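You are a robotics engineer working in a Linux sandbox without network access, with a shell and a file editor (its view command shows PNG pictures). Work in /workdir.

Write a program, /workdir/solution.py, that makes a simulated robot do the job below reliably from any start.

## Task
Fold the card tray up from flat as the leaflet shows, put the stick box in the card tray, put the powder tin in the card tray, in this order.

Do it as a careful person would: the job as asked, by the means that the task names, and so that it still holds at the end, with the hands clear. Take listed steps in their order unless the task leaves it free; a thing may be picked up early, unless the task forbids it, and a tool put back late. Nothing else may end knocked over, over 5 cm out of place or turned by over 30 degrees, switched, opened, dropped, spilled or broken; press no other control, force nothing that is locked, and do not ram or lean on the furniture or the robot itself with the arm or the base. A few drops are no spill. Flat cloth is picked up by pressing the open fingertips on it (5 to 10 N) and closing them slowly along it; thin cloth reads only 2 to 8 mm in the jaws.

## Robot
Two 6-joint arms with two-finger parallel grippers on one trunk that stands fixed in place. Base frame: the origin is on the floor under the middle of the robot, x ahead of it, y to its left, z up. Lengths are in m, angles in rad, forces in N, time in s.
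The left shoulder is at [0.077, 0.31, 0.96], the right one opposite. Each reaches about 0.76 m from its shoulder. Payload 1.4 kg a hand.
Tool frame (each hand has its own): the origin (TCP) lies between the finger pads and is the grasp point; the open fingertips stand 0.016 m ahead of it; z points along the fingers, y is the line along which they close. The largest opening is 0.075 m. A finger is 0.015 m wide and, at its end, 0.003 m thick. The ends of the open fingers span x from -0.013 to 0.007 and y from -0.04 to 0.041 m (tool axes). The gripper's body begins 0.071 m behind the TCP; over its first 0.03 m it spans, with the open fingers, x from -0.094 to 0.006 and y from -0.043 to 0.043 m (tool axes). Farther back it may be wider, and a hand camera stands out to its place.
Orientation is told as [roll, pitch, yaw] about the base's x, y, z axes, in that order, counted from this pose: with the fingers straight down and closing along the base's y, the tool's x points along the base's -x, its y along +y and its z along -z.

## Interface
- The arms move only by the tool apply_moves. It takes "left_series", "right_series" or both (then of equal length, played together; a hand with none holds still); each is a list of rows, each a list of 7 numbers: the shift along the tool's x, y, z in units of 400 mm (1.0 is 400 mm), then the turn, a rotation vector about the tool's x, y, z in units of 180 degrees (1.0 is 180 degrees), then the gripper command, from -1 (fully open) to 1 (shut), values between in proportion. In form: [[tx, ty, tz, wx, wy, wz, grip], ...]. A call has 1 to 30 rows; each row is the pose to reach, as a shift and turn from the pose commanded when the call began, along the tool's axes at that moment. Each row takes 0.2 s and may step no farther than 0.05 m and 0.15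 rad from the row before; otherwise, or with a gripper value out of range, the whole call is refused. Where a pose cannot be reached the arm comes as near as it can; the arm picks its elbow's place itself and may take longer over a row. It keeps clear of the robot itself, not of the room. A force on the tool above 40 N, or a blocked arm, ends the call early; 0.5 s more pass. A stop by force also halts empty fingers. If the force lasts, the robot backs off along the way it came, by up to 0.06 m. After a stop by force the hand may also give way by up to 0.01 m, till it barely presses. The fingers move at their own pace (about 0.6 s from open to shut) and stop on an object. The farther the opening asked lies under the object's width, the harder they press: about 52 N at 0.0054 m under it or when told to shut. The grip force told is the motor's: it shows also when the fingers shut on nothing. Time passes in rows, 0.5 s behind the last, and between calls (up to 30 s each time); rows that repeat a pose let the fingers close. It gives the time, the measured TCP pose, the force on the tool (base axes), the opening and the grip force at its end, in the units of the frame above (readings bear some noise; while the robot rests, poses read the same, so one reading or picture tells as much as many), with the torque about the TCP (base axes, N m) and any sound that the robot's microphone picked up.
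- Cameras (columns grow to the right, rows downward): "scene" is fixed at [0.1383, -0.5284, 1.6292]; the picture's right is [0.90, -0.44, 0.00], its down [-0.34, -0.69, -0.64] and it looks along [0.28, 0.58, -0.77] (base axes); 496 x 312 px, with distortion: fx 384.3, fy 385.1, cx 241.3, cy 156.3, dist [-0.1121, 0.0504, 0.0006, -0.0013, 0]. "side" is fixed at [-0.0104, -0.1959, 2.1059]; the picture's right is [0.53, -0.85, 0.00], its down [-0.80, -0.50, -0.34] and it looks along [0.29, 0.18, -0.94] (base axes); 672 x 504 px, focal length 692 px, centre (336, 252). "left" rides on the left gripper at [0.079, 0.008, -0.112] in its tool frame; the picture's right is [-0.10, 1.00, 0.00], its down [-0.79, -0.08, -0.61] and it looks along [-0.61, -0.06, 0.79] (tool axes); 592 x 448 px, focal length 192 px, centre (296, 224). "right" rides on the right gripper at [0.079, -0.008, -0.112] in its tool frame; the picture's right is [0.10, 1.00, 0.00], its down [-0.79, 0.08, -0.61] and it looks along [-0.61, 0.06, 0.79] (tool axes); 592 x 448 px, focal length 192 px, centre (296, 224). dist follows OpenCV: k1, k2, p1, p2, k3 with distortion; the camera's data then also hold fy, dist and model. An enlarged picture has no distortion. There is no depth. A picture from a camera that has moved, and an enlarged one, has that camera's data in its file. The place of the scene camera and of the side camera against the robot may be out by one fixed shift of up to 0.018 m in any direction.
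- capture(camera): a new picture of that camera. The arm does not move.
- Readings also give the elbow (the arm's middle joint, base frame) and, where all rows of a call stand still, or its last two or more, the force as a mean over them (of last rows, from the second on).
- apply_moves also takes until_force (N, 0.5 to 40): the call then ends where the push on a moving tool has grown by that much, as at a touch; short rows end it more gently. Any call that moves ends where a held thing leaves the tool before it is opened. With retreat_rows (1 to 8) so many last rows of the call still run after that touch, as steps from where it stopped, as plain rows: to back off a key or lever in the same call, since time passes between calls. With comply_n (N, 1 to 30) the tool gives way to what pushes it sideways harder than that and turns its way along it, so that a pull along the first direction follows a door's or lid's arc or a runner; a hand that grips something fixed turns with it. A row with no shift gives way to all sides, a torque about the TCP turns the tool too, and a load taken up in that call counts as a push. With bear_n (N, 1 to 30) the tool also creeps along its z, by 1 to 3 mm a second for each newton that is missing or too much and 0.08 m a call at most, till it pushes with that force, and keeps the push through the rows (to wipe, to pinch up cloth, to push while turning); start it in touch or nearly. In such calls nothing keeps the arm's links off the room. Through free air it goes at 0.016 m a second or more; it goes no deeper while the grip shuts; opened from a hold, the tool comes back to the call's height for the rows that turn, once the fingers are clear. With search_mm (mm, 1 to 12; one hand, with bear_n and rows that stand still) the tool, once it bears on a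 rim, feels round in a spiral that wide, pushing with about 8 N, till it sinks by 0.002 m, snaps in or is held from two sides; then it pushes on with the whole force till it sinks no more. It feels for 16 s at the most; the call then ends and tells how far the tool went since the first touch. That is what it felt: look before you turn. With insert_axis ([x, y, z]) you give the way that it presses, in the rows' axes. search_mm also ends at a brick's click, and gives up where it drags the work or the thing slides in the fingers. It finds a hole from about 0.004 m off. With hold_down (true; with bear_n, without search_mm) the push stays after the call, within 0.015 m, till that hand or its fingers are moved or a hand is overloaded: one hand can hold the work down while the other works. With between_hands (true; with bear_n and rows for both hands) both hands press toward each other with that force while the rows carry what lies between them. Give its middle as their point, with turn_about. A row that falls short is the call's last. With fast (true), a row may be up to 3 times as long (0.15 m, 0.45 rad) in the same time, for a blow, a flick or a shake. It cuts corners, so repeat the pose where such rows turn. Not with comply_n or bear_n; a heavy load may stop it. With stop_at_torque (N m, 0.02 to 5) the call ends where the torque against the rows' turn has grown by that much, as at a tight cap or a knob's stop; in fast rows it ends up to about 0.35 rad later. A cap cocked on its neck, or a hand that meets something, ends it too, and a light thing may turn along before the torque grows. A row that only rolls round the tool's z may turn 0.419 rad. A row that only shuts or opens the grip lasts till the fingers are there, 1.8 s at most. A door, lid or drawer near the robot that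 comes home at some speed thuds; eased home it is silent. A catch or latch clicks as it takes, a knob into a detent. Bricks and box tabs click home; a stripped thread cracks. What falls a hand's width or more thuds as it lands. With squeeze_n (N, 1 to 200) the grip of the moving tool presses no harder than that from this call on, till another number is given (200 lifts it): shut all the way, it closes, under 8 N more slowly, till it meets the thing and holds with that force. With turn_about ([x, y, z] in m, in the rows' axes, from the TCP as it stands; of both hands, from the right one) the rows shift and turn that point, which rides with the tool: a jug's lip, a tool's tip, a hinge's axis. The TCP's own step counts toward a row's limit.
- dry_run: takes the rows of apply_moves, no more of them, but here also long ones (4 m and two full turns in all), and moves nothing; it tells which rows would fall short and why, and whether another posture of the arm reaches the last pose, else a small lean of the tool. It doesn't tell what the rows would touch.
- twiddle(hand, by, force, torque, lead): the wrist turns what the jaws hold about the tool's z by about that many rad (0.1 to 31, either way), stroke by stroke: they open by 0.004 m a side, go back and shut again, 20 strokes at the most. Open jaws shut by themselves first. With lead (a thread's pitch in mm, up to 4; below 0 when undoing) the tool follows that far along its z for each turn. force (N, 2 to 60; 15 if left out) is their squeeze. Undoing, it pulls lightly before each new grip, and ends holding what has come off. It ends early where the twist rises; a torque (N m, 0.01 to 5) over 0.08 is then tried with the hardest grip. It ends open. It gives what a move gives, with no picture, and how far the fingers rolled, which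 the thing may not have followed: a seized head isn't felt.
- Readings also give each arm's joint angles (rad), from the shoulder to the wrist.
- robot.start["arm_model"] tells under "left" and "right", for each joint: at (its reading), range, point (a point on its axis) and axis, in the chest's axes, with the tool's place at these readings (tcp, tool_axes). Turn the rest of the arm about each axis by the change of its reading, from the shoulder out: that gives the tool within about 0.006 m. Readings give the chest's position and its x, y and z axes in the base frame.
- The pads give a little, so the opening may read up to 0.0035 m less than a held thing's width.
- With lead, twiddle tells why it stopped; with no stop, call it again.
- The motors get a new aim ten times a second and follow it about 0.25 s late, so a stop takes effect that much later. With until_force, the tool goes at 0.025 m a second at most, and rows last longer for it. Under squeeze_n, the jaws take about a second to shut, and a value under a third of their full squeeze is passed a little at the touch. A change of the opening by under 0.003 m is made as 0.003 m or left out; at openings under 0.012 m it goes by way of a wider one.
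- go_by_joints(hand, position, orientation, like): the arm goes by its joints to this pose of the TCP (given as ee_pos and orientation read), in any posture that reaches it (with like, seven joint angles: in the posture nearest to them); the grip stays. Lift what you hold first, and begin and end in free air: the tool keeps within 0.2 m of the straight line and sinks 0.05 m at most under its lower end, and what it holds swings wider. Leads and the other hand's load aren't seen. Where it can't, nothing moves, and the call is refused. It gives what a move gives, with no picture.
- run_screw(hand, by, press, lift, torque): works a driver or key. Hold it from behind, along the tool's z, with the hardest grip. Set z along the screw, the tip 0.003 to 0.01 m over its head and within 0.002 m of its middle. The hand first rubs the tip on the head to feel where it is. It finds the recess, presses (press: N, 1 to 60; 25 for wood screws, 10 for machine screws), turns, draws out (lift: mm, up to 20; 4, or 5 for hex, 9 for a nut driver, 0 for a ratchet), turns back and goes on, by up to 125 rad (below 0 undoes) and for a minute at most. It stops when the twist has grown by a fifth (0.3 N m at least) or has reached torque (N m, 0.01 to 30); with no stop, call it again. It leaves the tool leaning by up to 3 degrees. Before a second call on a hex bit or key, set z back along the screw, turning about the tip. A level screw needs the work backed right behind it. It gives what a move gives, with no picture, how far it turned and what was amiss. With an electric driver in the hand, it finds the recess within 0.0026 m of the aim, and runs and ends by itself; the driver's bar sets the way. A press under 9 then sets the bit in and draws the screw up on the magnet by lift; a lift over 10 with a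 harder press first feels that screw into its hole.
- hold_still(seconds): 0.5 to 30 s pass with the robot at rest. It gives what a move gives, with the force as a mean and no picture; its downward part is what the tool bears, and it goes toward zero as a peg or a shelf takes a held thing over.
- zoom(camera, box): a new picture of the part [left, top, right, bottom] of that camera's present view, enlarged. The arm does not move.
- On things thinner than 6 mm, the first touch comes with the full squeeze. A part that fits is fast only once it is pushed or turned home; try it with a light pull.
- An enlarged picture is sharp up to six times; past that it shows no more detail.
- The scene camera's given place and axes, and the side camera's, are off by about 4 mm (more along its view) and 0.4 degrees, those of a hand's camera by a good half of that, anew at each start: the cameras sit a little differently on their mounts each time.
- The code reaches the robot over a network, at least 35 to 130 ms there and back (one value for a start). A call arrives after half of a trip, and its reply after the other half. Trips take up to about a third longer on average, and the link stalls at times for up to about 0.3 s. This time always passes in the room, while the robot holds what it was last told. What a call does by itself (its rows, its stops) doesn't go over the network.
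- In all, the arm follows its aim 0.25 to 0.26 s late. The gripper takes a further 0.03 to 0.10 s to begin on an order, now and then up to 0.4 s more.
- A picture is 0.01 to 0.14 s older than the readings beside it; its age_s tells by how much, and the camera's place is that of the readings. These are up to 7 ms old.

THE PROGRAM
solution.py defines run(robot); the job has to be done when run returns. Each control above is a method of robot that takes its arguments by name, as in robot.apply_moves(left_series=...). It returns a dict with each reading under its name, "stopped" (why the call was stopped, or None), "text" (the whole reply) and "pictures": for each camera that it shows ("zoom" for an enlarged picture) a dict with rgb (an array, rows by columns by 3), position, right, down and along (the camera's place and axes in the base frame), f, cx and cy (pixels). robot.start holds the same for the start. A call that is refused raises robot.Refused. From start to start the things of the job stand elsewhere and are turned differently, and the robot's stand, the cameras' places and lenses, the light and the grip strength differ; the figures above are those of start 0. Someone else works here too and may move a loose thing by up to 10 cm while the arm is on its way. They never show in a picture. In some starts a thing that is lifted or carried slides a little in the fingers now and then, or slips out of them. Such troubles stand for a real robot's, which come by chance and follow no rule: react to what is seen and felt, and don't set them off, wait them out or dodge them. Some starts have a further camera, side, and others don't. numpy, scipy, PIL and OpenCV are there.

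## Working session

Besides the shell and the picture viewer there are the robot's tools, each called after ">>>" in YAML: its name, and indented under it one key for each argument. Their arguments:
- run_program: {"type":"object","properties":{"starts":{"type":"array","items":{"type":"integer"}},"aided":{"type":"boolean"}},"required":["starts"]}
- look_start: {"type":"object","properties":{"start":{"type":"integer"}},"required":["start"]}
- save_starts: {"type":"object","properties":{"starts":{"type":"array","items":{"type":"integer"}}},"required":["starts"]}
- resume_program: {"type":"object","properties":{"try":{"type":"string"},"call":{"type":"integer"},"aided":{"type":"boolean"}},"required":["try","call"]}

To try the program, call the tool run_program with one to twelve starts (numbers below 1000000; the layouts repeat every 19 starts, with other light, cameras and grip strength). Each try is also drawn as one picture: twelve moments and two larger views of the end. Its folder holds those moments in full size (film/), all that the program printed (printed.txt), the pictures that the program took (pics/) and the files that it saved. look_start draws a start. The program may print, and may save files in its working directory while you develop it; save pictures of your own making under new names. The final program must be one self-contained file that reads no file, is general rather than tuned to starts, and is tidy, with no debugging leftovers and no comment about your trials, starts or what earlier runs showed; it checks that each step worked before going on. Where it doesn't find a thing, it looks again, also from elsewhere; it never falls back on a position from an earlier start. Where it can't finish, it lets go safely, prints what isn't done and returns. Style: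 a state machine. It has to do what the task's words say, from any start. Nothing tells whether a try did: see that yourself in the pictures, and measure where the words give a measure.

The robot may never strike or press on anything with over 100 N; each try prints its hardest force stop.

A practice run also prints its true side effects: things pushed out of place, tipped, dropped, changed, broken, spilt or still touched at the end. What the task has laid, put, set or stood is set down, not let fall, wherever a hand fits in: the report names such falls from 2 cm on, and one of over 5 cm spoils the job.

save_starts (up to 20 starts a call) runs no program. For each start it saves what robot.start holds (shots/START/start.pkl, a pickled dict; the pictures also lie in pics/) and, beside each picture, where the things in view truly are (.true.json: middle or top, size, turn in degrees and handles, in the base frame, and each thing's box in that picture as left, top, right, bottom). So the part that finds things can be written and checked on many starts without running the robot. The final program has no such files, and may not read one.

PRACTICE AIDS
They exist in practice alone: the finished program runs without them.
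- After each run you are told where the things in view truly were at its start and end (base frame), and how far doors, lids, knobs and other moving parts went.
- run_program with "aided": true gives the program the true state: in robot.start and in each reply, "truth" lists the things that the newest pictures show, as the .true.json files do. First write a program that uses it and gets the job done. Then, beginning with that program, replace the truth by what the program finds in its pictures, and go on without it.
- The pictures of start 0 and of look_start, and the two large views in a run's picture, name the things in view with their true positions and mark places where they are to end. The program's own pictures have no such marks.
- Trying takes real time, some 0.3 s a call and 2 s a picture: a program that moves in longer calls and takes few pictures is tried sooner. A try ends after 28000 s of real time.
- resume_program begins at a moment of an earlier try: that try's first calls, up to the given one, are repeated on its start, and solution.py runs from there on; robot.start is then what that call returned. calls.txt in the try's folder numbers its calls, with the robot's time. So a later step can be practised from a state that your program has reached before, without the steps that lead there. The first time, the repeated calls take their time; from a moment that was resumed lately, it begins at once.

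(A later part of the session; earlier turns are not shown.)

```bash
cd /workdir && ls && wc -l src/*.py dev/*.py tools/* && cat src/a_geom.py
```

```text
__pycache__
dev
pics
runs
shots
solution.py
src
start0
tools
  271 src/a_geom.py
  212 src/c_plan.py
   82 src/e_job.py
   96 src/y_truth.py
   20 dev/e1.py
   24 dev/e2.py
   18 dev/e3.py
   29 dev/e4.py
   22 dev/e5.py
   11 dev/e6.py
    8 dev/e7.py
   16 dev/e8.py
    9 dev/e9.py
   95 dev/lib0.py
   72 dev/lib1.py
   71 dev/prim.py
   78 dev/vis0.py
   42 tools/fake.py
   18 tools/fake2.py
    3 tools/last.sh
   19 tools/layouts.py
    2 tools/mk.sh
   14 tools/mont.py
 1232 total
"""Folds the card tray up from flat, then puts the stick box and the powder tin in it.

One hand pins the tray's floor while the other catches a flap by its edge and folds it well past
square, because the creases spring back. Strokes are written in the tray's frame, in mm: u to the
right along the long walls, v away from the robot, z up from the table.
"""
import itertools
import math
from collections import namedtuple

import cv2
import numpy as np
from scipy.spatial.distance import cdist
from scipy.spatial.transform import Rotation

LEFT, RIGHT = HANDS = ('left', 'right')
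END = {LEFT: -1, RIGHT: 1}
OTHER = {LEFT: RIGHT, RIGHT: LEFT}
U, V, Z = np.eye(3)
DOWN = np.diag([-1.0, 1.0, -1.0])
TIP = np.array([-5.0, 0.0, 16.0])
OPEN = 75.0


class Trouble(Exception):
    """A step went wrong; the hands have to let go and look again."""


def vec(*values):
    return np.array(values, float)


def turn(rotvec):
    return Rotation.from_rotvec(rotvec).as_matrix()


def rotvec(matrix):
    return Rotation.from_matrix(matrix).as_rotvec()


def yawed(degrees):
    return turn(Z * math.radians(degrees))


def apply(matrices, vectors):
    return (matrices @ vectors[..., None])[..., 0]


def heading(direction):
    return math.degrees(math.atan2(direction[1], direction[0]))


def swung(start, toward, degrees):
    """The direction that lies so many degrees from `start` on the way to `toward`."""
    return start * math.cos(math.radians(degrees)) + toward * math.sin(math.radians(degrees))


def stance(web, lean=(0, 0, 0)):
    """Fingers down, their web heading `web` degrees, the wrist tipped along `lean` (degrees)."""
    return turn(np.cross(Z, np.radians(lean))) @ yawed(web) @ DOWN


# ---------------------------------------------------------------------------------- the arms

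UPPER_ARM, FOREARM, FOREARM_BEND, WRIST = 0.264, 0.2522, 0.2402, 0.0706
WRIST_TO_TCP = vec(0.0445, 0, 0.1679)
SHOULDER = {LEFT: vec(0.06, 0.3, 0.96), RIGHT: vec(0.06, -0.3, 0.96)}
JOINT_LOW = vec(-2.5, -1.536, 0.45, -1.536, -1.536, -2.059)
JOINT_HIGH = vec(2.5, 2.059, 3.054, 1.536, 1.536, 2.059)
JOINT_STIFFNESS = vec(80, 80, 80, 10, 10, 10)
JOINT_STICKING = np.radians([0.3, 0.85, 0.5, 0.6, 0.55, 0.55])

# Balls that cover a hand: x, y, z and radius in tool mm, and which way each slides as it opens.
FINGER_BALLS = [(x, side * y, z, r, side) for x, y, z, r in (
    (-5, 2, 10, 6), (-10, 4, -8, 11), (-8, 8, -32, 12), (-28, 8, -32, 12),
    (-8, 15, -58, 14), (-50, 12, -56, 14), (-86, 18, -64, 13)) for side in (1, -1)]
HAND_BALLS = np.array(
    FINGER_BALLS
    + [(x, side * 71, -70, 11, -side) for x in (-19, -52, -85) for side in (1, -1)]
    + [(x, side * 32, -90, 17, 0) for x in (-14, -47, -80) for side in (1, -1)]
    + [(-44.5, 0, -120, 31, 0), (-44.5, 0, -160, 31, 0), (84, 0, -128, 20, 0), (35, 0, -135, 12, 0)], float)
RADII = np.r_[HAND_BALLS[:, 3], 30, 28, 28, 40, 40, 40, 40, 44] / 1000


def joints(hand, pos, rot):
    """Joint angles for TCP poses; a pose out of reach gives angles out of range."""
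    w = pos - rot @ WRIST_TO_TCP - SHOULDER[hand]
    base = np.arctan2(w[..., 1], w[..., 0])
    c, s = np.cos(base)[..., None], np.sin(base)[..., None]
    ahead, across = c * rot[..., 0, :] + s * rot[..., 1, :], c * rot[..., 1, :] - s * rot[..., 0, :]
    pitch = np.arctan2(ahead[..., 2], rot[..., 2, 2]) % (2 * math.pi)
    out = np.hypot(w[..., 0], w[..., 1]) - 0.02 - WRIST * np.sin(pitch)
    up = w[..., 2] - WRIST * np.cos(pitch)
    stretch = (out ** 2 + up ** 2 - UPPER_ARM ** 2 - FOREARM ** 2) / (2 * UPPER_ARM * FOREARM)
    bend = np.arccos(np.clip(stretch, -1, 1)) - 3 * np.maximum(stretch - 1, 0)
    lift = np.arctan2(out, up) - np.arctan2(FOREARM * np.sin(bend), UPPER_ARM + FOREARM * np.cos(bend))
    elbow = bend + FOREARM_BEND
    return np.stack([base, lift, elbow, pitch - lift - elbow, np.arcsin(np.clip(across[..., 2], -1, 1)),
                     np.arctan2(-across[..., 0], across[..., 1])], -1)


def limbs(hand, q):
    """For joint angles: a point on each joint's axis, the axes, and the TCP's pose."""
    q = np.moveaxis(q, -1, 0)[..., None]
    ahead = np.cos(q[0]) * U + np.sin(q[0]) * V
    across = np.cos(q[0]) * V - np.sin(q[0]) * U

    def along(angle):
        return ahead * np.sin(angle) + Z * np.cos(angle)

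    pitch = q[1] + q[2] + q[3]
    base = SHOULDER[hand] + 0 * ahead
    shoulder = base + 0.02 * ahead
    elbow = shoulder + UPPER_ARM * along(q[1])
    cuff = elbow + FOREARM * along(q[1] + q[2] - FOREARM_BEND)
    wrist = cuff + WRIST * along(pitch)
    x, z = along(pitch + math.pi / 2), along(pitch) * np.cos(q[4]) + across * np.sin(q[4])
    y = np.cross(z, x)
    rot = np.stack([x * np.cos(q[5]) - y * np.sin(q[5]), x * np.sin(q[5]) + y * np.cos(q[5]), z], -1)
    return (np.stack([base, shoulder, elbow, cuff, wrist, wrist], -2),
            np.stack([Z + 0 * z, across, across, across, -x, -z], -2), wrist + rot @ WRIST_TO_TCP, rot)


def strained(hand, q, wrench):
    """The angles to ask of the soft joints so that they stand at q while the tool gives that wrench."""
    points, axes, pos, _ = limbs(hand, q)
    torque = apply(np.cross(axes, pos[..., None, :] - points), wrench[..., :3]) + apply(axes, wrench[..., 3:])
    return q + torque / JOINT_STIFFNESS


def joint_room(q):
    return np.minimum(q - JOINT_LOW, JOINT_HIGH - q).min(-1)


def arm_balls(hand, q, opening):
    """Centres of the balls that cover the hand and the forearm."""
    points, axes, pos, rot = limbs(hand, q)
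    local = HAND_BALLS[:, :3] + (np.asarray(opening)[..., None] * HAND_BALLS[:, 4] / 2)[..., None] * V
    elbow, cuff, wrist = (points[..., k:k + 1, :] for k in (2, 3, 4))
    motor = cuff + (wrist - cuff) * vec([1.1], [1.05], [0.7]) + axes[..., 4:5, :] * vec([0.044], [0.081], [0.081])
    return np.concatenate([pos[..., None, :] + local @ np.swapaxes(rot, -1, -2) / 1000, motor,
                           elbow + (cuff - elbow) * np.linspace(0.2, 1.08, 5)[:, None]], -2)


def arm_gap(balls, others):
    """Least distance between one arm's balls and any of the other arm's postures."""
    others = others.reshape(-1, 3)
    apart = cdist(balls.reshape(-1, 3), others) - np.resize(RADII, len(others))
    return (apart.min(-1).reshape(balls.shape[:-1]) - RADII).min(-1)


Goal = namedtuple('Goal', 'pos rot opening wrench', defaults=(np.zeros(6),))


class Arms:
    """Moves the hands, aiming past each goal by what the soft, sticky joints will lose."""

    def __init__(self, robot):
        self.robot, self.reading = robot, robot.start
        self.goal, self.sent, self.sticking = {}, {}, {}
        for hand in HANDS:
            self.settle(hand, Goal(*self.pose(hand), OPEN))

    def call(self, control, **arguments):
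        try:
            reply = getattr(self.robot, control)(**arguments)
        except self.robot.Refused as refusal:
            raise Trouble(f'{control} was refused: {refusal}') from None
        if 'left_ee_pos' in reply:
            self.reading = reply
        return reply

    def pose(self, hand):
        rot = Rotation.from_euler('xyz', self.reading[hand + '_orientation']).as_matrix()
        return vec(*self.reading[hand + '_ee_pos']), rot @ DOWN

    def opening(self, hand):
        return 1000 * self.reading[hand + '_grip_width']

    def settle(self, hand, goal):
        self.goal[hand] = self.sent[hand] = goal
        self.sticking[hand] = np.zeros(6)

    @staticmethod
    def line(a, b, pace):
        """Rows from one goal straight to the next, `pace` mm apart at most."""
        spin = rotvec(a.rot.T @ b.rot)
        count = math.ceil(max(1, 1000 * np.linalg.norm(b.pos - a.pos) / pace,
                              np.linalg.norm(spin) / 0.14 + np.linalg.norm((b.wrench - a.wrench)[:3]) / 3))
        return [Goal(a.pos + (b.pos - a.pos) * k, a.rot @ turn(spin * k), b.opening,
                     a.wrench + (b.wrench - a.wrench) * k) for k in np.arange(1, count + 1) / count]

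    def aim(self, hand, goal):
        before, q = (joints(hand, g.pos, g.rot) for g in (self.goal[hand], goal))
        self.goal[hand] = goal
        self.sticking[hand] = np.clip(self.sticking[hand] + (q - before) / 0.004, -1, 1)
        q = strained(hand, q, goal.wrench) + self.sticking[hand] * JOINT_STICKING
        return Goal(*limbs(hand, np.clip(q, JOINT_LOW, JOINT_HIGH))[2:], goal.opening)

    def play(self, hand, rows, **options):
        path = [self.sent[hand]]
        for goal in rows:
            path += self.line(path[-1], self.aim(hand, goal), 45)
        for first in range(1, len(path), 30):
            start, aims = path[first - 1], path[first:first + 30]
            series = [np.r_[start.rot.T @ (g.pos - start.pos) / 0.4, rotvec(start.rot.T @ g.rot) / math.pi,
                            1 - 2 * g.opening / OPEN].tolist() for g in aims]
            reply = self.call('apply_moves', **{hand + '_series': series}, **options)
            self.sent[hand] = aims[-1]
            problem = reply['stopped'] or next((reply[key] for key in reply if 'out of reach' in key), None)
            if problem:
                raise Trouble(f'the {hand} arm stopped short: {problem}')


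# ---------------------------------------------------------------------------------- the tray

CARD = 3.0
FLOOR_U, FLOOR_V, EAR_U = 108.3, 66.4, 104.8
WALL, OUTER, TOP, INNER = 58.7, 58.05, 6.7, 57.25
FLAP = OUTER + TOP + INNER
EAR_OUTLINE = ((0, 3.9), (0, 56.9), (38.8, 54.2), (63.4, 41.1), (63.4, 7.6), (59.7, 3.9))
HINGES = ([('wall', sv) for sv in (-1, 1)] + [('ear', su, sv) for su in (-1, 1) for sv in (-1, 1)]
          + [(name, su) for su in (-1, 1) for name in ('outer', 'top', 'inner')])

Frame = namedtuple('Frame', 'pos rot')
Block = namedtuple('Block', 'pos rot half')
Panel = namedtuple('Panel', 'corners axes')


def panels(folds):
    """The blank's panels, in the tray's frame and in metres, for fold angles in degrees."""
    found = {}

    def add(name, origin, a, b, outline):
        axes = np.stack([a, b, np.cross(a, b)], 1)
        found[name] = Panel((origin + Z * CARD / 2 + np.array(outline) @ axes[:, :2].T) / 1000, axes)

    def strip(length, root, end):
        return (0, root), (length, end), (length, -end), (0, -root)

    add(('floor',), -U * FLOOR_U, U, V, strip(2 * FLOOR_U, FLOOR_V, FLOOR_V))
    for sv in (-1, 1):
        rise, inward = (swung(sv * V, Z, folds['wall', sv] + more) for more in (0, 90))
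        add(('wall', sv), sv * V * FLOOR_V, rise, U, strip(WALL, 106.2, 106.2))
        for su in (-1, 1):
            add(('ear', su, sv), vec(su * EAR_U, sv * FLOOR_V, 0),
                swung(su * U, inward, folds['ear', su, sv]), rise, EAR_OUTLINE)
    for su in (-1, 1):
        origin, angle = su * U * FLOOR_U, 0
        for name, length, root, end in (('outer', OUTER, 68, 68), ('top', TOP, 64.3, 64), ('inner', INNER, 64, 61.3)):
            angle += folds[name, su]
            add((name, su), origin, swung(su * U, Z, angle), V, strip(length, root, end))
            origin = origin + swung(su * U, Z, angle) * length
    return found


def panel_blocks(tray, folds):
    """Blocks, in the base frame, round the panels that stand off the table."""
    blocks = []
    for corners, axes in panels(folds).values():
        if corners[:, 2].max() > 0.01:
            low, high = (corners @ axes).min(0), (corners @ axes).max(0)
            blocks.append(Block(tray.pos + tray.rot @ axes @ (low + high) / 2, tray.rot @ axes, (high - low) / 2))
    return blocks


def block_gap(points, block):
    outside = np.abs((points - block.pos) @ block.rot) - block.half
    return np.linalg.norm(np.maximum(outside, 0), axis=-1) + np.minimum(outside.max(-1), 0)
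```

```bash
cd /workdir && cat src/c_plan.py
```

```text
# ---------------------------------------------------------------------------------- strokes

# `point` (tool mm) goes to `at` (tray mm) at `pace` mm a row, pushes with `force`, then waits.
Way = namedtuple('Way', 'at stance opening point force pace wait', defaults=(TIP, 0 * Z, 20, 0))
Stroke = namedtuple('Stroke', 'cost hand ways')
Plan = namedtuple('Plan', 'score hand ways pin')
NO_ERROR = Frame(0 * Z, np.eye(3))
FINGER_FLEX = 0.8
PIN_FORCE = 20
CARD_FRICTION = 0.4
ROOMY = 20
BLADE = np.array([(x, side * y, z) for side in (1, -1)
                  for x, y, z in ((-13, 3, 16), (2, 3, 16), (-24, 9, -12), (3, 9, -12))])


def goal_of(tray, way, error=NO_ERROR):
    """The pose to ask of a hand whose fingertips lie off their reading by `error`."""
    rot, force = error.rot.T @ tray.rot @ way.stance, way.force @ tray.rot.T
    flex = FINGER_FLEX * (force - rot[..., 2] * (force * rot[..., 2]).sum(-1, keepdims=True))
    tips = (way.at + apply(way.stance, TIP - way.point)) @ tray.rot.T + flex
    return Goal(tray.pos - error.pos + (tips - rot @ TIP) / 1000, rot, way.opening,
                np.concatenate([force, np.cross(apply(rot, way.point) / 1000, force)], -1))


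def stacked(ways):
    return Way(*map(np.array, zip(*ways)))


def fingertip(hold, toward, opening):
    """The tip's gripping edge on the finger that lies to that side."""
    return TIP + V * np.sign(hold[:, 1] @ toward) * opening / 2


def catch_ways(hinge, out, length, hold, press, swing):
    """Gets a finger under a flat edge and swings it up to 30 degrees.

    The fingertip first carries the edge by friction alone, far enough for the crease to keep some
    of the bend, and then comes down again for a deeper bite.
    """
    point = fingertip(hold, out, OPEN)

    def beside(ahead, up, push=0, down=0, pace=20):
        return Way(hinge + out * (length + ahead) + Z * up, hold, OPEN, point, -Z * down - out * push, pace)

    def carry(angle, pace, push=press, lift=1, wait=0):
        ray = swung(out, Z, angle)
        force = lift * swung(out, Z, angle + 90) - push * ray
        return Way(hinge + ray * length, hold, OPEN, point, force, pace, wait)

    return [beside(10, 90), beside(10, 12), beside(6, -2, pace=2), beside(6, -2, 0, 5), beside(0, -2, press, 5, 2),
            carry(0.8, 0.6), carry(6, 4), carry(swing / 2, 8), carry(swing, 8, wait=2),
            carry(swing / 2, 8, lift=0), carry(8, 8, 0, 0), beside(10, 16, pace=8), beside(10, 5, pace=5),
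            beside(0, 5, press - 1, pace=3), carry(10, 4, press - 1), carry(20, 8, press - 1), carry(30, 8, 4)]


def lift_strokes(sv):
    """Swings the floor up by this wall's edge, about the far wall's crease, and grips the wall."""
    out = sv * V
    for hand, u, side in itertools.product(HANDS, (75, 50, 20), (0, 12, 24)):
        hold = turn(V * END[hand] * math.radians(side)) @ stance(90 + 90 * END[hand], 5 * out)
        hinge = vec(END[hand] * u, -sv * FLOOR_V, 0)
        ways = catch_ways(hinge, out, 2 * FLOOR_V + WALL, hold, 7, 28)
        ways += [Way(hinge + out * ahead + Z * up, hold, opening, fingertip(hold, out, opening), -out * push, 7, wait)
                 for ahead, up, opening, push, wait in ((143, 124, OPEN, 3, 0), (115, 140, OPEN, 1.5, 0),
                                                        (110, 124, OPEN, 1.5, 0), (108, 124, 30, 1.5, 0),
                                                        (82, 124, 0, 1, 6))]
        yield Stroke(side / 5, hand, ways)


def wall_strokes(sv, folds):
    out, angle = sv * V, folds['wall', sv]
    ahead, up = WALL * swung(U, V, angle)[:2]
    for hand, u, side, lean in itertools.product(HANDS, (75, 50, 20), (0, 15), (10, 0, -10)):
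        hold = turn(V * END[hand] * math.radians(side)) @ stance(90 + 90 * END[hand], lean * out)
        low = np.clip(up - 22, 3, 30)
        path = [(ahead + 14, 90, 0, 0), (ahead + 14, low, 0, 0), (ahead - 2, low, 1, 0)]
        path += [(a, z, 4, 0) for a, z in ((40, 22), (20, 34)) if a < ahead - 5]
        path += [(0, 40, 5, 0), (-18, 40, 5, 15), (14, 45, 0, 0), (45, 90, 0, 0)]
        yield Stroke(side / 5 + (10 - lean) / 5, hand,
                     [Way(vec(END[hand] * u, sv * (FLOOR_V + a), z), hold, OPEN, fingertip(hold, out, OPEN),
                          -out * push, 8 if push else 15, wait) for a, z, push, wait in path])


def ear_strokes(su, sv, folds):
    hand = LEFT if su < 0 else RIGHT
    root = vec(su * EAR_U, sv * (FLOOR_V + 32 / math.tan(math.radians(folds['wall', sv]))), 32)
    for web, side, back in itertools.product((90, 60, 30, 0), (0, 12, 25), (0, 12, 25)):
        hold = stance(90 + su * web, (su * side, -back, 0))
        ways = []
        for angle, clear, up, wait in ((0, 28, 58, 0), (0, 28, 0, 0), (0, 0, 0, 0), (30, 0, 0, 0), (60, 0, 0, 0),
                                       (90, 0, 0, 0), (120, 0, 0, 10), (85, 3, 0, 0), (55, 10, 58, 0)):
            push = swung(su * U, -sv * V, angle + 90)
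            lead = ((BLADE - TIP) @ hold.T @ push).max()
            ways.append(Way(root + 42 * swung(su * U, -sv * V, angle) - push * (lead + clear) + Z * up,
                            hold, 0, force=push * (angle > 0 and not clear), pace=12, wait=wait))
        yield Stroke((90 - web) / 15 + abs(side - 12) / 10 + back / 10, hand, ways)


def end_stances(su, side):
    for back in (0, 10, 20, 30):
        yield back / 4, turn(U * math.radians(back)) @ stance(90, su * side * U)


def raise_strokes(su):
    out = su * U
    for cost, hold in end_stances(su, 5):
        ways = catch_ways(out * FLOOR_U, out, FLAP, hold, 4.5, 30)
        ways += [Way(out * FLOOR_U + swung(out, Z, angle) * radius, hold, 45, fingertip(hold, out, 45),
                     -out * push, 10, wait)
                 for angle, radius, push, wait in ((30, 110, 3, 0), (45, 102, 2, 0), (60, 95, 1, 0), (75, 80, 1, 0),
                                                   (96, 52, 3, 10), (70, 90, 0, 0), (60, 165, 0, 0))]
        yield Stroke(cost, LEFT if su < 0 else RIGHT, ways)


def roll_strokes(su):
    out = su * U
    for cost, hold in end_stances(su, 0):
        ways = [Way(out * (FLOOR_U + ahead) + Z * up, hold, OPEN, fingertip(hold, -out, OPEN), pace=pace)
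                for ahead, up, pace in ((105, 135, 20), (105, 70, 20), (65, 78, 15), (30, 95, 10), (-5, 102, 10),
                                        (-30, 95, 6), (-45, 78, 6), (-50, 60, 6))]
        for angle in (15, 30, 42, 53, 63, 72, 81):
            reach = swung(-out, -Z, angle) * 38 - out * 8
            gap = 3 - reach @ out + max(0, 45 - angle) / 2
            ways.append(Way(out * (FLOOR_U - 2) + Z * 60 + reach, hold, gap, fingertip(hold, -out, gap),
                            -Z * 3 * math.cos(math.radians(angle)), 5))
        ways.append(Way(out * (FLOOR_U - 5) + Z * 22, hold, 0, force=-out * 2, pace=5, wait=1))
        yield Stroke(cost, LEFT if su < 0 else RIGHT, ways)


def pin_ways(across):
    """The ways to pin the card, on lines along the tray that lie at these v."""
    leans = [0 * U] + [tip * swung(U, V, toward) for tip in (14, 28, 40) for toward in range(-210, 31, 30)]
    ways = []
    for web, lean, opening in itertools.product(range(-30, 211, 30), leans, (0, 40)):
        hold = stance(web, lean)
        if opening == 0 or abs(hold[2, 1]) > 0.3:
            point = fingertip(hold, -Z, opening)
            ways += [Way(vec(u, v, 2), hold, opening, point, -PIN_FORCE * Z)
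                     for u in (-80, -50, -20, 0, 20, 50, 80) for v in across]
    return stacked(ways)


FLOOR_PINS = pin_ways((-25, 0, 25))
WALL_PINS = {sv: pin_ways([sv * (FLOOR_V + 25)]) for sv in (-1, 1)}


def hardest_push(ways):
    return max(ways, key=lambda way: np.linalg.norm(way.force[:2]))


def pin_grip(pins, ways):
    """For each pin, in hundredths, how much of the tray's friction on the table the stroke leaves."""
    push = hardest_push(ways)
    spread = np.hypot(FLOOR_U, FLOOR_V) - (pins.at[:, 0] / 13) ** 2
    twist = np.cross(push.at - pins.at, push.force)[:, 2] / spread
    return 100 - 100 * np.hypot(twist, np.linalg.norm(push.force[:2]) / 3) / (CARD_FRICTION * PIN_FORCE)


class World:
    """What is known of the tray and of what stands round it."""

    def __init__(self):
        self.tray = None
        self.folds = dict.fromkeys(HINGES, 0.0)
        self.things = {}

    def postures(self, hand, ways, tray, fingers_touch):
        """The room that the arm has at each way, and its balls there, as it stands and as it is aimed."""
        goal = goal_of(tray, ways)
        q = joints(hand, goal.pos, goal.rot)
        q = np.stack([q, strained(hand, q, goal.wrench)])
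        balls = arm_balls(hand, q, goal.opening)
        return np.minimum(self.room(q[0], balls[0], tray, fingers_touch), 2 * np.degrees(joint_room(q[1]))), balls

    def room(self, q, balls, tray, fingers_touch):
        """How freely an arm stands, in mm; a degree to a joint's limit counts as two."""
        gaps = [(balls[..., 0] - RADII - 0.15)[..., 4:len(HAND_BALLS)], (balls[..., 2] - RADII - tray.pos[2])[..., 8:]]
        gaps += [block_gap(balls, block) - RADII for block in self.things.values()]
        gaps += [(block_gap(balls, block) - RADII + 0.01)[..., len(FINGER_BALLS) * fingers_touch:]
                 for block in panel_blocks(tray, self.folds)]
        return np.minimum(1000 * np.concatenate(gaps, -1).min(-1), 2 * np.degrees(joint_room(q)))

    def plan(self, strokes, tray, pins=FLOOR_PINS):
        """The stroke, and the place for the other hand to pin the floor, that leave most room."""
        ranked = []
        for cost, hand, ways in strokes:
            room, balls = self.postures(hand, stacked(ways), tray, True)
            ranked.append((min(room.min(), ROOMY), cost, hand, ways, balls))
        ranked.sort(key=lambda entry: entry[1] - entry[0])
        best, known = Plan(-math.inf, None, None, None), {}
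        costs = 8 * np.linalg.norm(pins.stance[:, :2, 2], axis=1) + np.abs(pins.at - pins.at.mean(0)) @ vec(0.025, 0.07, 0)
        for room, cost, hand, ways, balls in ranked[:12]:
            if hand not in known and room - cost > best.score:
                known[hand] = self.postures(OTHER[hand], pins, tray, False)
            if room - cost > best.score:
                free, pinning = known[hand]
                free = np.minimum(np.minimum(free, room), pin_grip(pins, ways) / 2)
                nearest = balls[1, np.argmax(END[hand] * balls[1, :, :len(HAND_BALLS), 1].mean(-1))]
                free = np.minimum(free, 1000 * arm_gap(pinning[0], nearest))
                order = np.argsort(costs - free)
                for some in np.array_split(order, len(order) // 40)[:40]:
                    if free[some[0]] - costs[some[0]] - cost <= best.score:
                        break
                    apart = 1000 * arm_gap(pinning[:, some], balls).min(0)
                    scores = np.minimum(free[some], apart) - costs[some] - cost
                    if scores.max() > best.score:
                        pin = Way(*(field[some[scores.argmax()]] for field in pins))
                        brace = -hardest_push(ways).force * vec(2, 2, 0) / 3
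                        best = Plan(scores.max(), hand, ways, pin._replace(force=pin.force + brace))
        return best
```

```bash
cd /workdir && cat src/e_job.py src/y_truth.py dev/e8.py tools/mk.sh tools/last.sh tools/fake2.py
```

```text
# ---------------------------------------------------------------------------------- the job

class Job:
    def __init__(self, robot):
        self.arms, self.world = Arms(robot), World()
        self.error = dict.fromkeys(HANDS, NO_ERROR)
        self.pinning = None

    def goal(self, hand, way):
        return goal_of(self.world.tray, way, self.error[hand])

    def move(self, hand, ways, **options):
        arms, rows = self.arms, []
        for way in ways:
            rows += arms.line(rows[-1] if rows else arms.goal[hand], self.goal(hand, way), way.pace)
            if way.wait or way is ways[-1]:
                arms.play(hand, rows, **options)
                rows = []
            if way.wait:
                arms.call('hold_still', seconds=way.wait)

    def parking(self, hand):
        return Goal(vec(0.26, -0.36 * END[hand], 0.94), DOWN, OPEN)

    def travel(self, hand, goal):
        """Through free air, by the joints: straight there if that is clear, else higher or by the parking place."""
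        arms, world = self.arms, self.world
        start, other = arms.goal[hand], arms.goal[OTHER[hand]]
        standing = arm_balls(OTHER[hand], joints(OTHER[hand], other.pos, other.rot), other.opening)
        raised = [g._replace(pos=g.pos + 0.04 * Z) for g in (start, goal)]
        park = self.parking(hand)
        routes = []
        for via in ([], raised, [park], [raised[0], park, raised[1]]):
            knots = [joints(hand, g.pos, g.rot) for g in (start, *via, goal)]
            q = np.vstack([np.linspace(a, b, math.ceil(np.linalg.norm(b - a) / 0.07) + 2)[1:]
                           for a, b in zip(knots, knots[1:])])
            balls = arm_balls(hand, q, goal.opening)
            room = np.minimum(world.room(q, balls, world.tray, False), 1000 * arm_gap(balls, standing))
            routes.append((room.min(), q))
            if room.min() >= min(room[0], room[-1], ROOMY) - 2:
                break
        q = max(routes, key=lambda route: route[0])[1]
        arms.play(hand, [Goal(pos, rot, goal.opening) for pos, rot in zip(*limbs(hand, q)[2:])])

    def unpin(self):
        if self.pinning:
            (hand, way), self.pinning = self.pinning, None
            self.move(hand, [way._replace(at=way.at + up * Z, force=0 * Z) for up in (3, 80)])
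            self.travel(hand, self.parking(hand))

    def pin(self, hand, way):
        if self.pinning and self.pinning[0] == hand and all(map(np.allclose, self.pinning[1][:4], way[:4])):
            self.move(hand, [way])
            return
        self.unpin()
        self.travel(OTHER[hand], self.parking(OTHER[hand]))
        light = way._replace(force=0 * Z)
        self.travel(hand, self.goal(hand, light._replace(at=way.at + 80 * Z)))
        self.look(hand)
        self.move(hand, [light._replace(at=way.at + 12 * Z), light._replace(pace=2), way])
        self.pinning = hand, way

    def work(self, plan):
        self.pin(OTHER[plan.hand], plan.pin)
        self.travel(plan.hand, self.goal(plan.hand, plan.ways[0]))
        self.look(plan.hand)
        self.move(plan.hand, plan.ways[1:2])
        self.look(plan.hand)
        self.move(plan.hand, plan.ways[2:])
        return plan

    def lower(self, plan, sv):
        """Lays the floor back on the table by the gripped wall, which folds that wall up."""
        self.unpin()
        grip, out = plan.ways[-1]._replace(force=0 * Z, wait=0), sv * V
        hinge = vec(grip.at[0], -sv * FLOOR_V, 20)
        ways = [grip._replace(at=hinge + 2 * FLOOR_V * swung(out, Z, angle)) for angle in (35, 20, 0)]
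        ways += [ways[-1]._replace(at=ways[-1].at + 18 * out + up * Z, opening=OPEN, pace=pace)
                 for up, pace in ((2, 4), (75, 20))]
        self.move(plan.hand, ways)


# ---- dev only: truth-based sight, logging, resume
import pickle, os, json, glob, copy
np.set_printoptions(precision=3, suppress=True, linewidth=160)
OLD={}
exec(open('/workdir/dev/lib0.py').read()+open('/workdir/dev/vis0.py').read(),OLD)
def say(*a): open('out.txt','a').write(' '.join(str(x) for x in a).replace('array','').replace('np.float64','')+'\n')
def plain(x):
    if isinstance(x,tuple) and hasattr(x,'_fields'): return ('NT',type(x).__name__,[plain(v) for v in x])
    if isinstance(x,dict): return {k:plain(v) for k,v in x.items()}
    if isinstance(x,(list,tuple)): return type(x)(plain(v) for v in x)
    return x
def rich(x):
    if isinstance(x,tuple) and len(x)==3 and isinstance(x[0],str) and x[0]=='NT': return globals()[x[1]](*[rich(v) for v in x[2]])
    if isinstance(x,dict): return {k:rich(v) for k,v in x.items()}
    if isinstance(x,(list,tuple)): return type(x)(rich(v) for v in x)
    return x
def true_folds(T):
    a={}; fl=-1 if T['card tray']['yaw']>0 else 1
    for n,t in T.items():
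        if 'now' not in t or not n.startswith('card tray'): continue
        w=n.split()[2:]; su=fl*(1 if 'right' in w else -1); sv=fl*(1 if 'back' in w else -1)
        a[('ear',su,sv) if 'ear' in w else ('outer',su) if 'outer' in w else ('inner',su) if 'inner' in w else ('top',su) if 'top' in w else ('wall',sv)]=t['now']
    return a
def fold_text(a):
    d=lambda *k:'%d'%round(a[k]) if k in a else '?'
    return ('W %s %s'%(d('wall',-1),d('wall',1))+''.join(' %s e %s %s o %s %s %s'%('LR'[su>0],d('ear',su,-1),d('ear',su,1),d('outer',su),d('top',su),d('inner',su)) for su in (-1,1))).replace(' o 0 0 0','').replace(' L e 0 0 R',' R').replace(' R e 0 0','')
class Spy:
    def __init__(s,robot): s.r=robot; s.start=robot.start; s.Refused=robot.Refused; s.n=0; s.log=[]; s.T=OLD['truth'](robot.start); s.job=None
    def __getattr__(s,name):
        def f(**k):
            if s.log: st=s.job.state(); s.log[-1]['state']=dict(st,arms=s.log[-1].get('state',st)['arms'])
            r=getattr(s.r,name)(**k); s.n+=1; s.T.update(OLD['truth'](r)); s.log.append(dict(n=s.n,name=name,r=r,T=dict(s.T)))
            for key in r:
                if 'sound' in key or 'heard' in key or 'micro' in key: say('SOUND',s.n,key,r[key])
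            return r
        return f
_play=Arms.play
def play(self,hand,rows,**o):
    _play(self,hand,rows,**o); self.robot.log[-1]['state']=self.robot.job.state()
Arms.play=play
class DevJob(Job):
    slow=False
    def state(s): return plain(dict(job={k:v for k,v in vars(s).items() if k not in('arms','world','spy')},arms={k:v for k,v in vars(s.arms).items() if k not in('robot','reading')},world=dict(vars(s.world))))
    def load(s,run,n):
        e=[e for e in pickle.load(open(f'/workdir/runs/{run}/log.pkl','rb')) if e['n']==n][0]; st=rich(e['state'])
        vars(s).update(st['job']); vars(s.arms).update(st['arms']); vars(s.world).update(st['world']); s.spy.n=n; s.spy.T=e['T']
    def truth(s):
        T=s.spy.T; s.world.tray=Frame(*OLD['tray_truth'](T))
        if not s.fake: s.world.folds.update(true_folds(T))
        for n in ('stick box','powder tin','leaflet'):
            if n in T: s.world.things[n]=Block(vec(*T[n]['centre']),yawed(T[n]['yaw']),vec(*T[n]['size'])/2)
        if 'leaflet' in T:
            b=s.world.things['leaflet']; R=b.rot if b.rot[0,1]>0 else b.rot@yawed(180); s.world.things['leaflet']=Block(b.pos,R@turn(-U*math.atan2(b.half[1],b.half[2])),vec(.21,.003,.164))
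    def look(s,h):
        r=s.arms.call('capture',camera=h); s.truth()
        if s.fake: return
        pic=r['pictures'][h]; p,Rh=s.arms.pose(h); pc,Rc=OLD['campose'](pic); c,Rt=s.world.tray
        tip=p+Rh@TIP/1000; dp,E=s.error[h]; Rc1=E@Rc; pc1=tip+dp+E@(pc-tip)
        R,t,n,res=OLD['fit'](pic,Rc1.T@Rt,Rc1.T@(c-pc1),{k:math.radians(v) for k,v in s.world.folds.items()},ranges=(20,12,6,3,3),draw=f'fit{s.spy.n:03d}.png')
        Rc2=Rt@R.T; E=Rc2@Rc.T; s.error[h]=Frame(c-Rc2@t+E@(tip-pc)-tip,E)
        (n<80 or res>.3) and say(s.spy.n,'look',h[0],n,'%.2f'%res,(s.error[h].pos*1000).round().astype(int),np.degrees(rotvec(E)).round(1))
    def st(s,h,way):
        p,R=s.arms.pose(h); dp,E=s.error[h]; c,Rt=s.world.tray; c2,R2=OLD['tray_truth'](s.spy.T); I=lambda v:np.round(v).astype(int)
        d=I(Rt.T@(c2-c)*1000); yaw=math.degrees(rotvec(Rt.T@R2)[2]); tilt=s.spy.T['card tray']['tilt']
        say(s.spy.n,h[0],I(way.at),I(Rt.T@((p+dp-c)*1000+R@TIP+E@R@(way.point-TIP))-way.at),'F',I(Rt.T@s.arms.reading[h+'_force']),'w%.0f'%s.arms.opening(h),fold_text(true_folds(s.spy.T)),*(['MOVED',d,'%.1f'%yaw,tilt] if abs(d).max()>1 or abs(yaw)>1 or tilt>1 else []))
    def move(s,h,ways,**o):
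        if s.slow and len(ways)>3:
            k=0
            for i in range(len(ways)):
                if i>=s.slow-1 or i==len(ways)-1: Job.move(s,h,ways[k:i+1],**o); s.st(h,ways[i]); k=i+1; s.each(h,i)
        else: Job.move(s,h,ways,**o)
    def each(s,h,i): pass
    def work(s,strokes,slow=0,pins=FLOOR_PINS):
        strokes=list(strokes); s.truth(); p=s.world.plan(strokes,s.world.tray,pins); s.slow=slow
        st=lambda w:(w.at.round().astype(int),round(heading(-w.stance[:,0])),np.degrees(-w.stance[:2,2]).round().astype(int))
        say('PLAN %.0f'%p.score,p.hand,*st(p.ways[1]),'pin',*st(p.pin),p.pin.opening)
        Job.work(s,p); s.slow=0
        if not slow: s.st(p.hand,p.ways[-1])
        return p
    def zoomat(s,cam,p,half=70):
        pic=pickle.load(open(f'/workdir/shots/{START}/start.pkl','rb'))['pictures'][cam]; pc,Rc=OLD['campose'](pic); c,Rt=s.world.tray
        x=OLD['proj'](pic,Rc.T@(c+Rt@vec(*p)/1000-pc)); H,W=pic['rgb'].shape[:2]; x=np.clip(x,[half,half*.75],[W-half,H-half*.75])
        s.arms.call('zoom',camera=cam,box=[int(b) for b in (x[0]-half,x[1]-half*.75,x[0]+half,x[1]+half*.75)])
def run(robot):
    spy=Spy(robot); g=spy.job=DevJob(spy); g.spy=spy
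    if STATE: g.load(*STATE)
    g.fake=type(robot).__name__=='Fake'; g.truth()
    if g.fake: robot.job=g
    try: exp(g)
    except Trouble as t: say('TROUBLE',spy.n,t)
    finally:
        if spy.log: spy.log[-1]['state']=g.state()
        if not g.fake: pickle.dump(spy.log,open('log.pkl','wb'))
def zoomtip(g,h,pt,half=24):
    s=-END[h]; P=pt/1000-[.079,.008*s,-.112]; x=np.array([[-.1*s,1,0],[-.79,-.08*s,-.61],[-.61,-.06*s,.79]])@P; x=x[:2]/x[2]*192+[296,224]
    g.arms.call('zoom',camera=h,box=[int(v) for v in (x[0]-half,x[1]-half*.75,x[0]+half,x[1]+half*.75)])
STATE=None; START=16
def exp(g):
    f=g.world.folds
    p=g.work(lift_strokes(1),12,WALL_PINS[-1]); g.zoomat('side',(0,0,60),110)
    g.slow=2; g.lower(p,1); g.truth()
    if g.fake: f['wall',1]=45; f['wall',-1]=22
    for sv in (1,-1):
        if f['wall',sv]<10: return
        g.work(wall_strokes(sv,f),4)
        if g.fake: f['wall',sv]=65
        g.truth()
    for su in (1,-1):
        for sv in (-1,1):
            g.work(ear_strokes(su,sv,f),6)
            if g.fake: f['ear',su,sv]=60
    g.zoomat('side',(0,0,20),110); g.zoomat('scene',(0,0,20),80)
#!/bin/bash
cd /workdir; cat src/[a-y]_*.py dev/$1.py > solution.py; python3 tools/fake2.py
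#!/bin/bash
cd /workdir; d=$(ls -d runs/* | tail -1); echo $d; sed 's/-0 /0 /g; s/ L e 0 0 o 0 0 0//; s/ R e 0 0 o 0 0 0//; s/  */ /g' $d/out.txt
python3 tools/mont.py /tmp/m.png 4 490 $(ls $d/pics/*zoom.png 2>/dev/null | tail -${1:-8}) $(ls $d/fit*.png 2>/dev/null | tail -${2:-4})
import os,sys,json,glob,time
os.makedirs('/tmp/fake',exist_ok=True); os.chdir('/tmp/fake'); open('out.txt','w')
exec(open('/workdir/solution.py').read())
class Fake:
    class Refused(Exception): pass
    def __init__(s):
        s.start=pickle.load(open(f'/workdir/shots/{START}/start.pkl','rb'))
        s.start['truth']=[t for f in glob.glob(f'/workdir/shots/{START}/pics/*.true.json') for t in json.load(open(f))['things']]; s.rows=0
    def apply_moves(s,**k):
        r=dict(s.start,stopped=None,truth=[]); G=s.job.arms.goal
        for h in HANDS:
            r[h+'_ee_pos']=G[h].pos; r[h+'_orientation']=OLD['to_rpy'](G[h].rot); r[h+'_grip_width']=G[h].opening/1000
            if h+'_series' in k:
                a=np.vstack([np.zeros(7),k[h+'_series']]); s.rows+=len(a)-1; Q=Rotation.from_rotvec(a[:,3:6]*math.pi)
                if np.linalg.norm(np.diff(a[:,:3],axis=0),axis=1).max()*.4>.05 or (Q[:-1].inv()*Q[1:]).magnitude().max()>.15: print('STEP TOO LONG',s.job.spy.n+1)
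        return r
    def __getattr__(s,n): return lambda **k: dict(stopped=None)
f=Fake(); t=time.time(); run(f); print('calls',f.job.spy.n,'rows',f.rows,'%.1f s'%(time.time()-t)); os.system('grep -E "PLAN|TROUBLE" out.txt')
```

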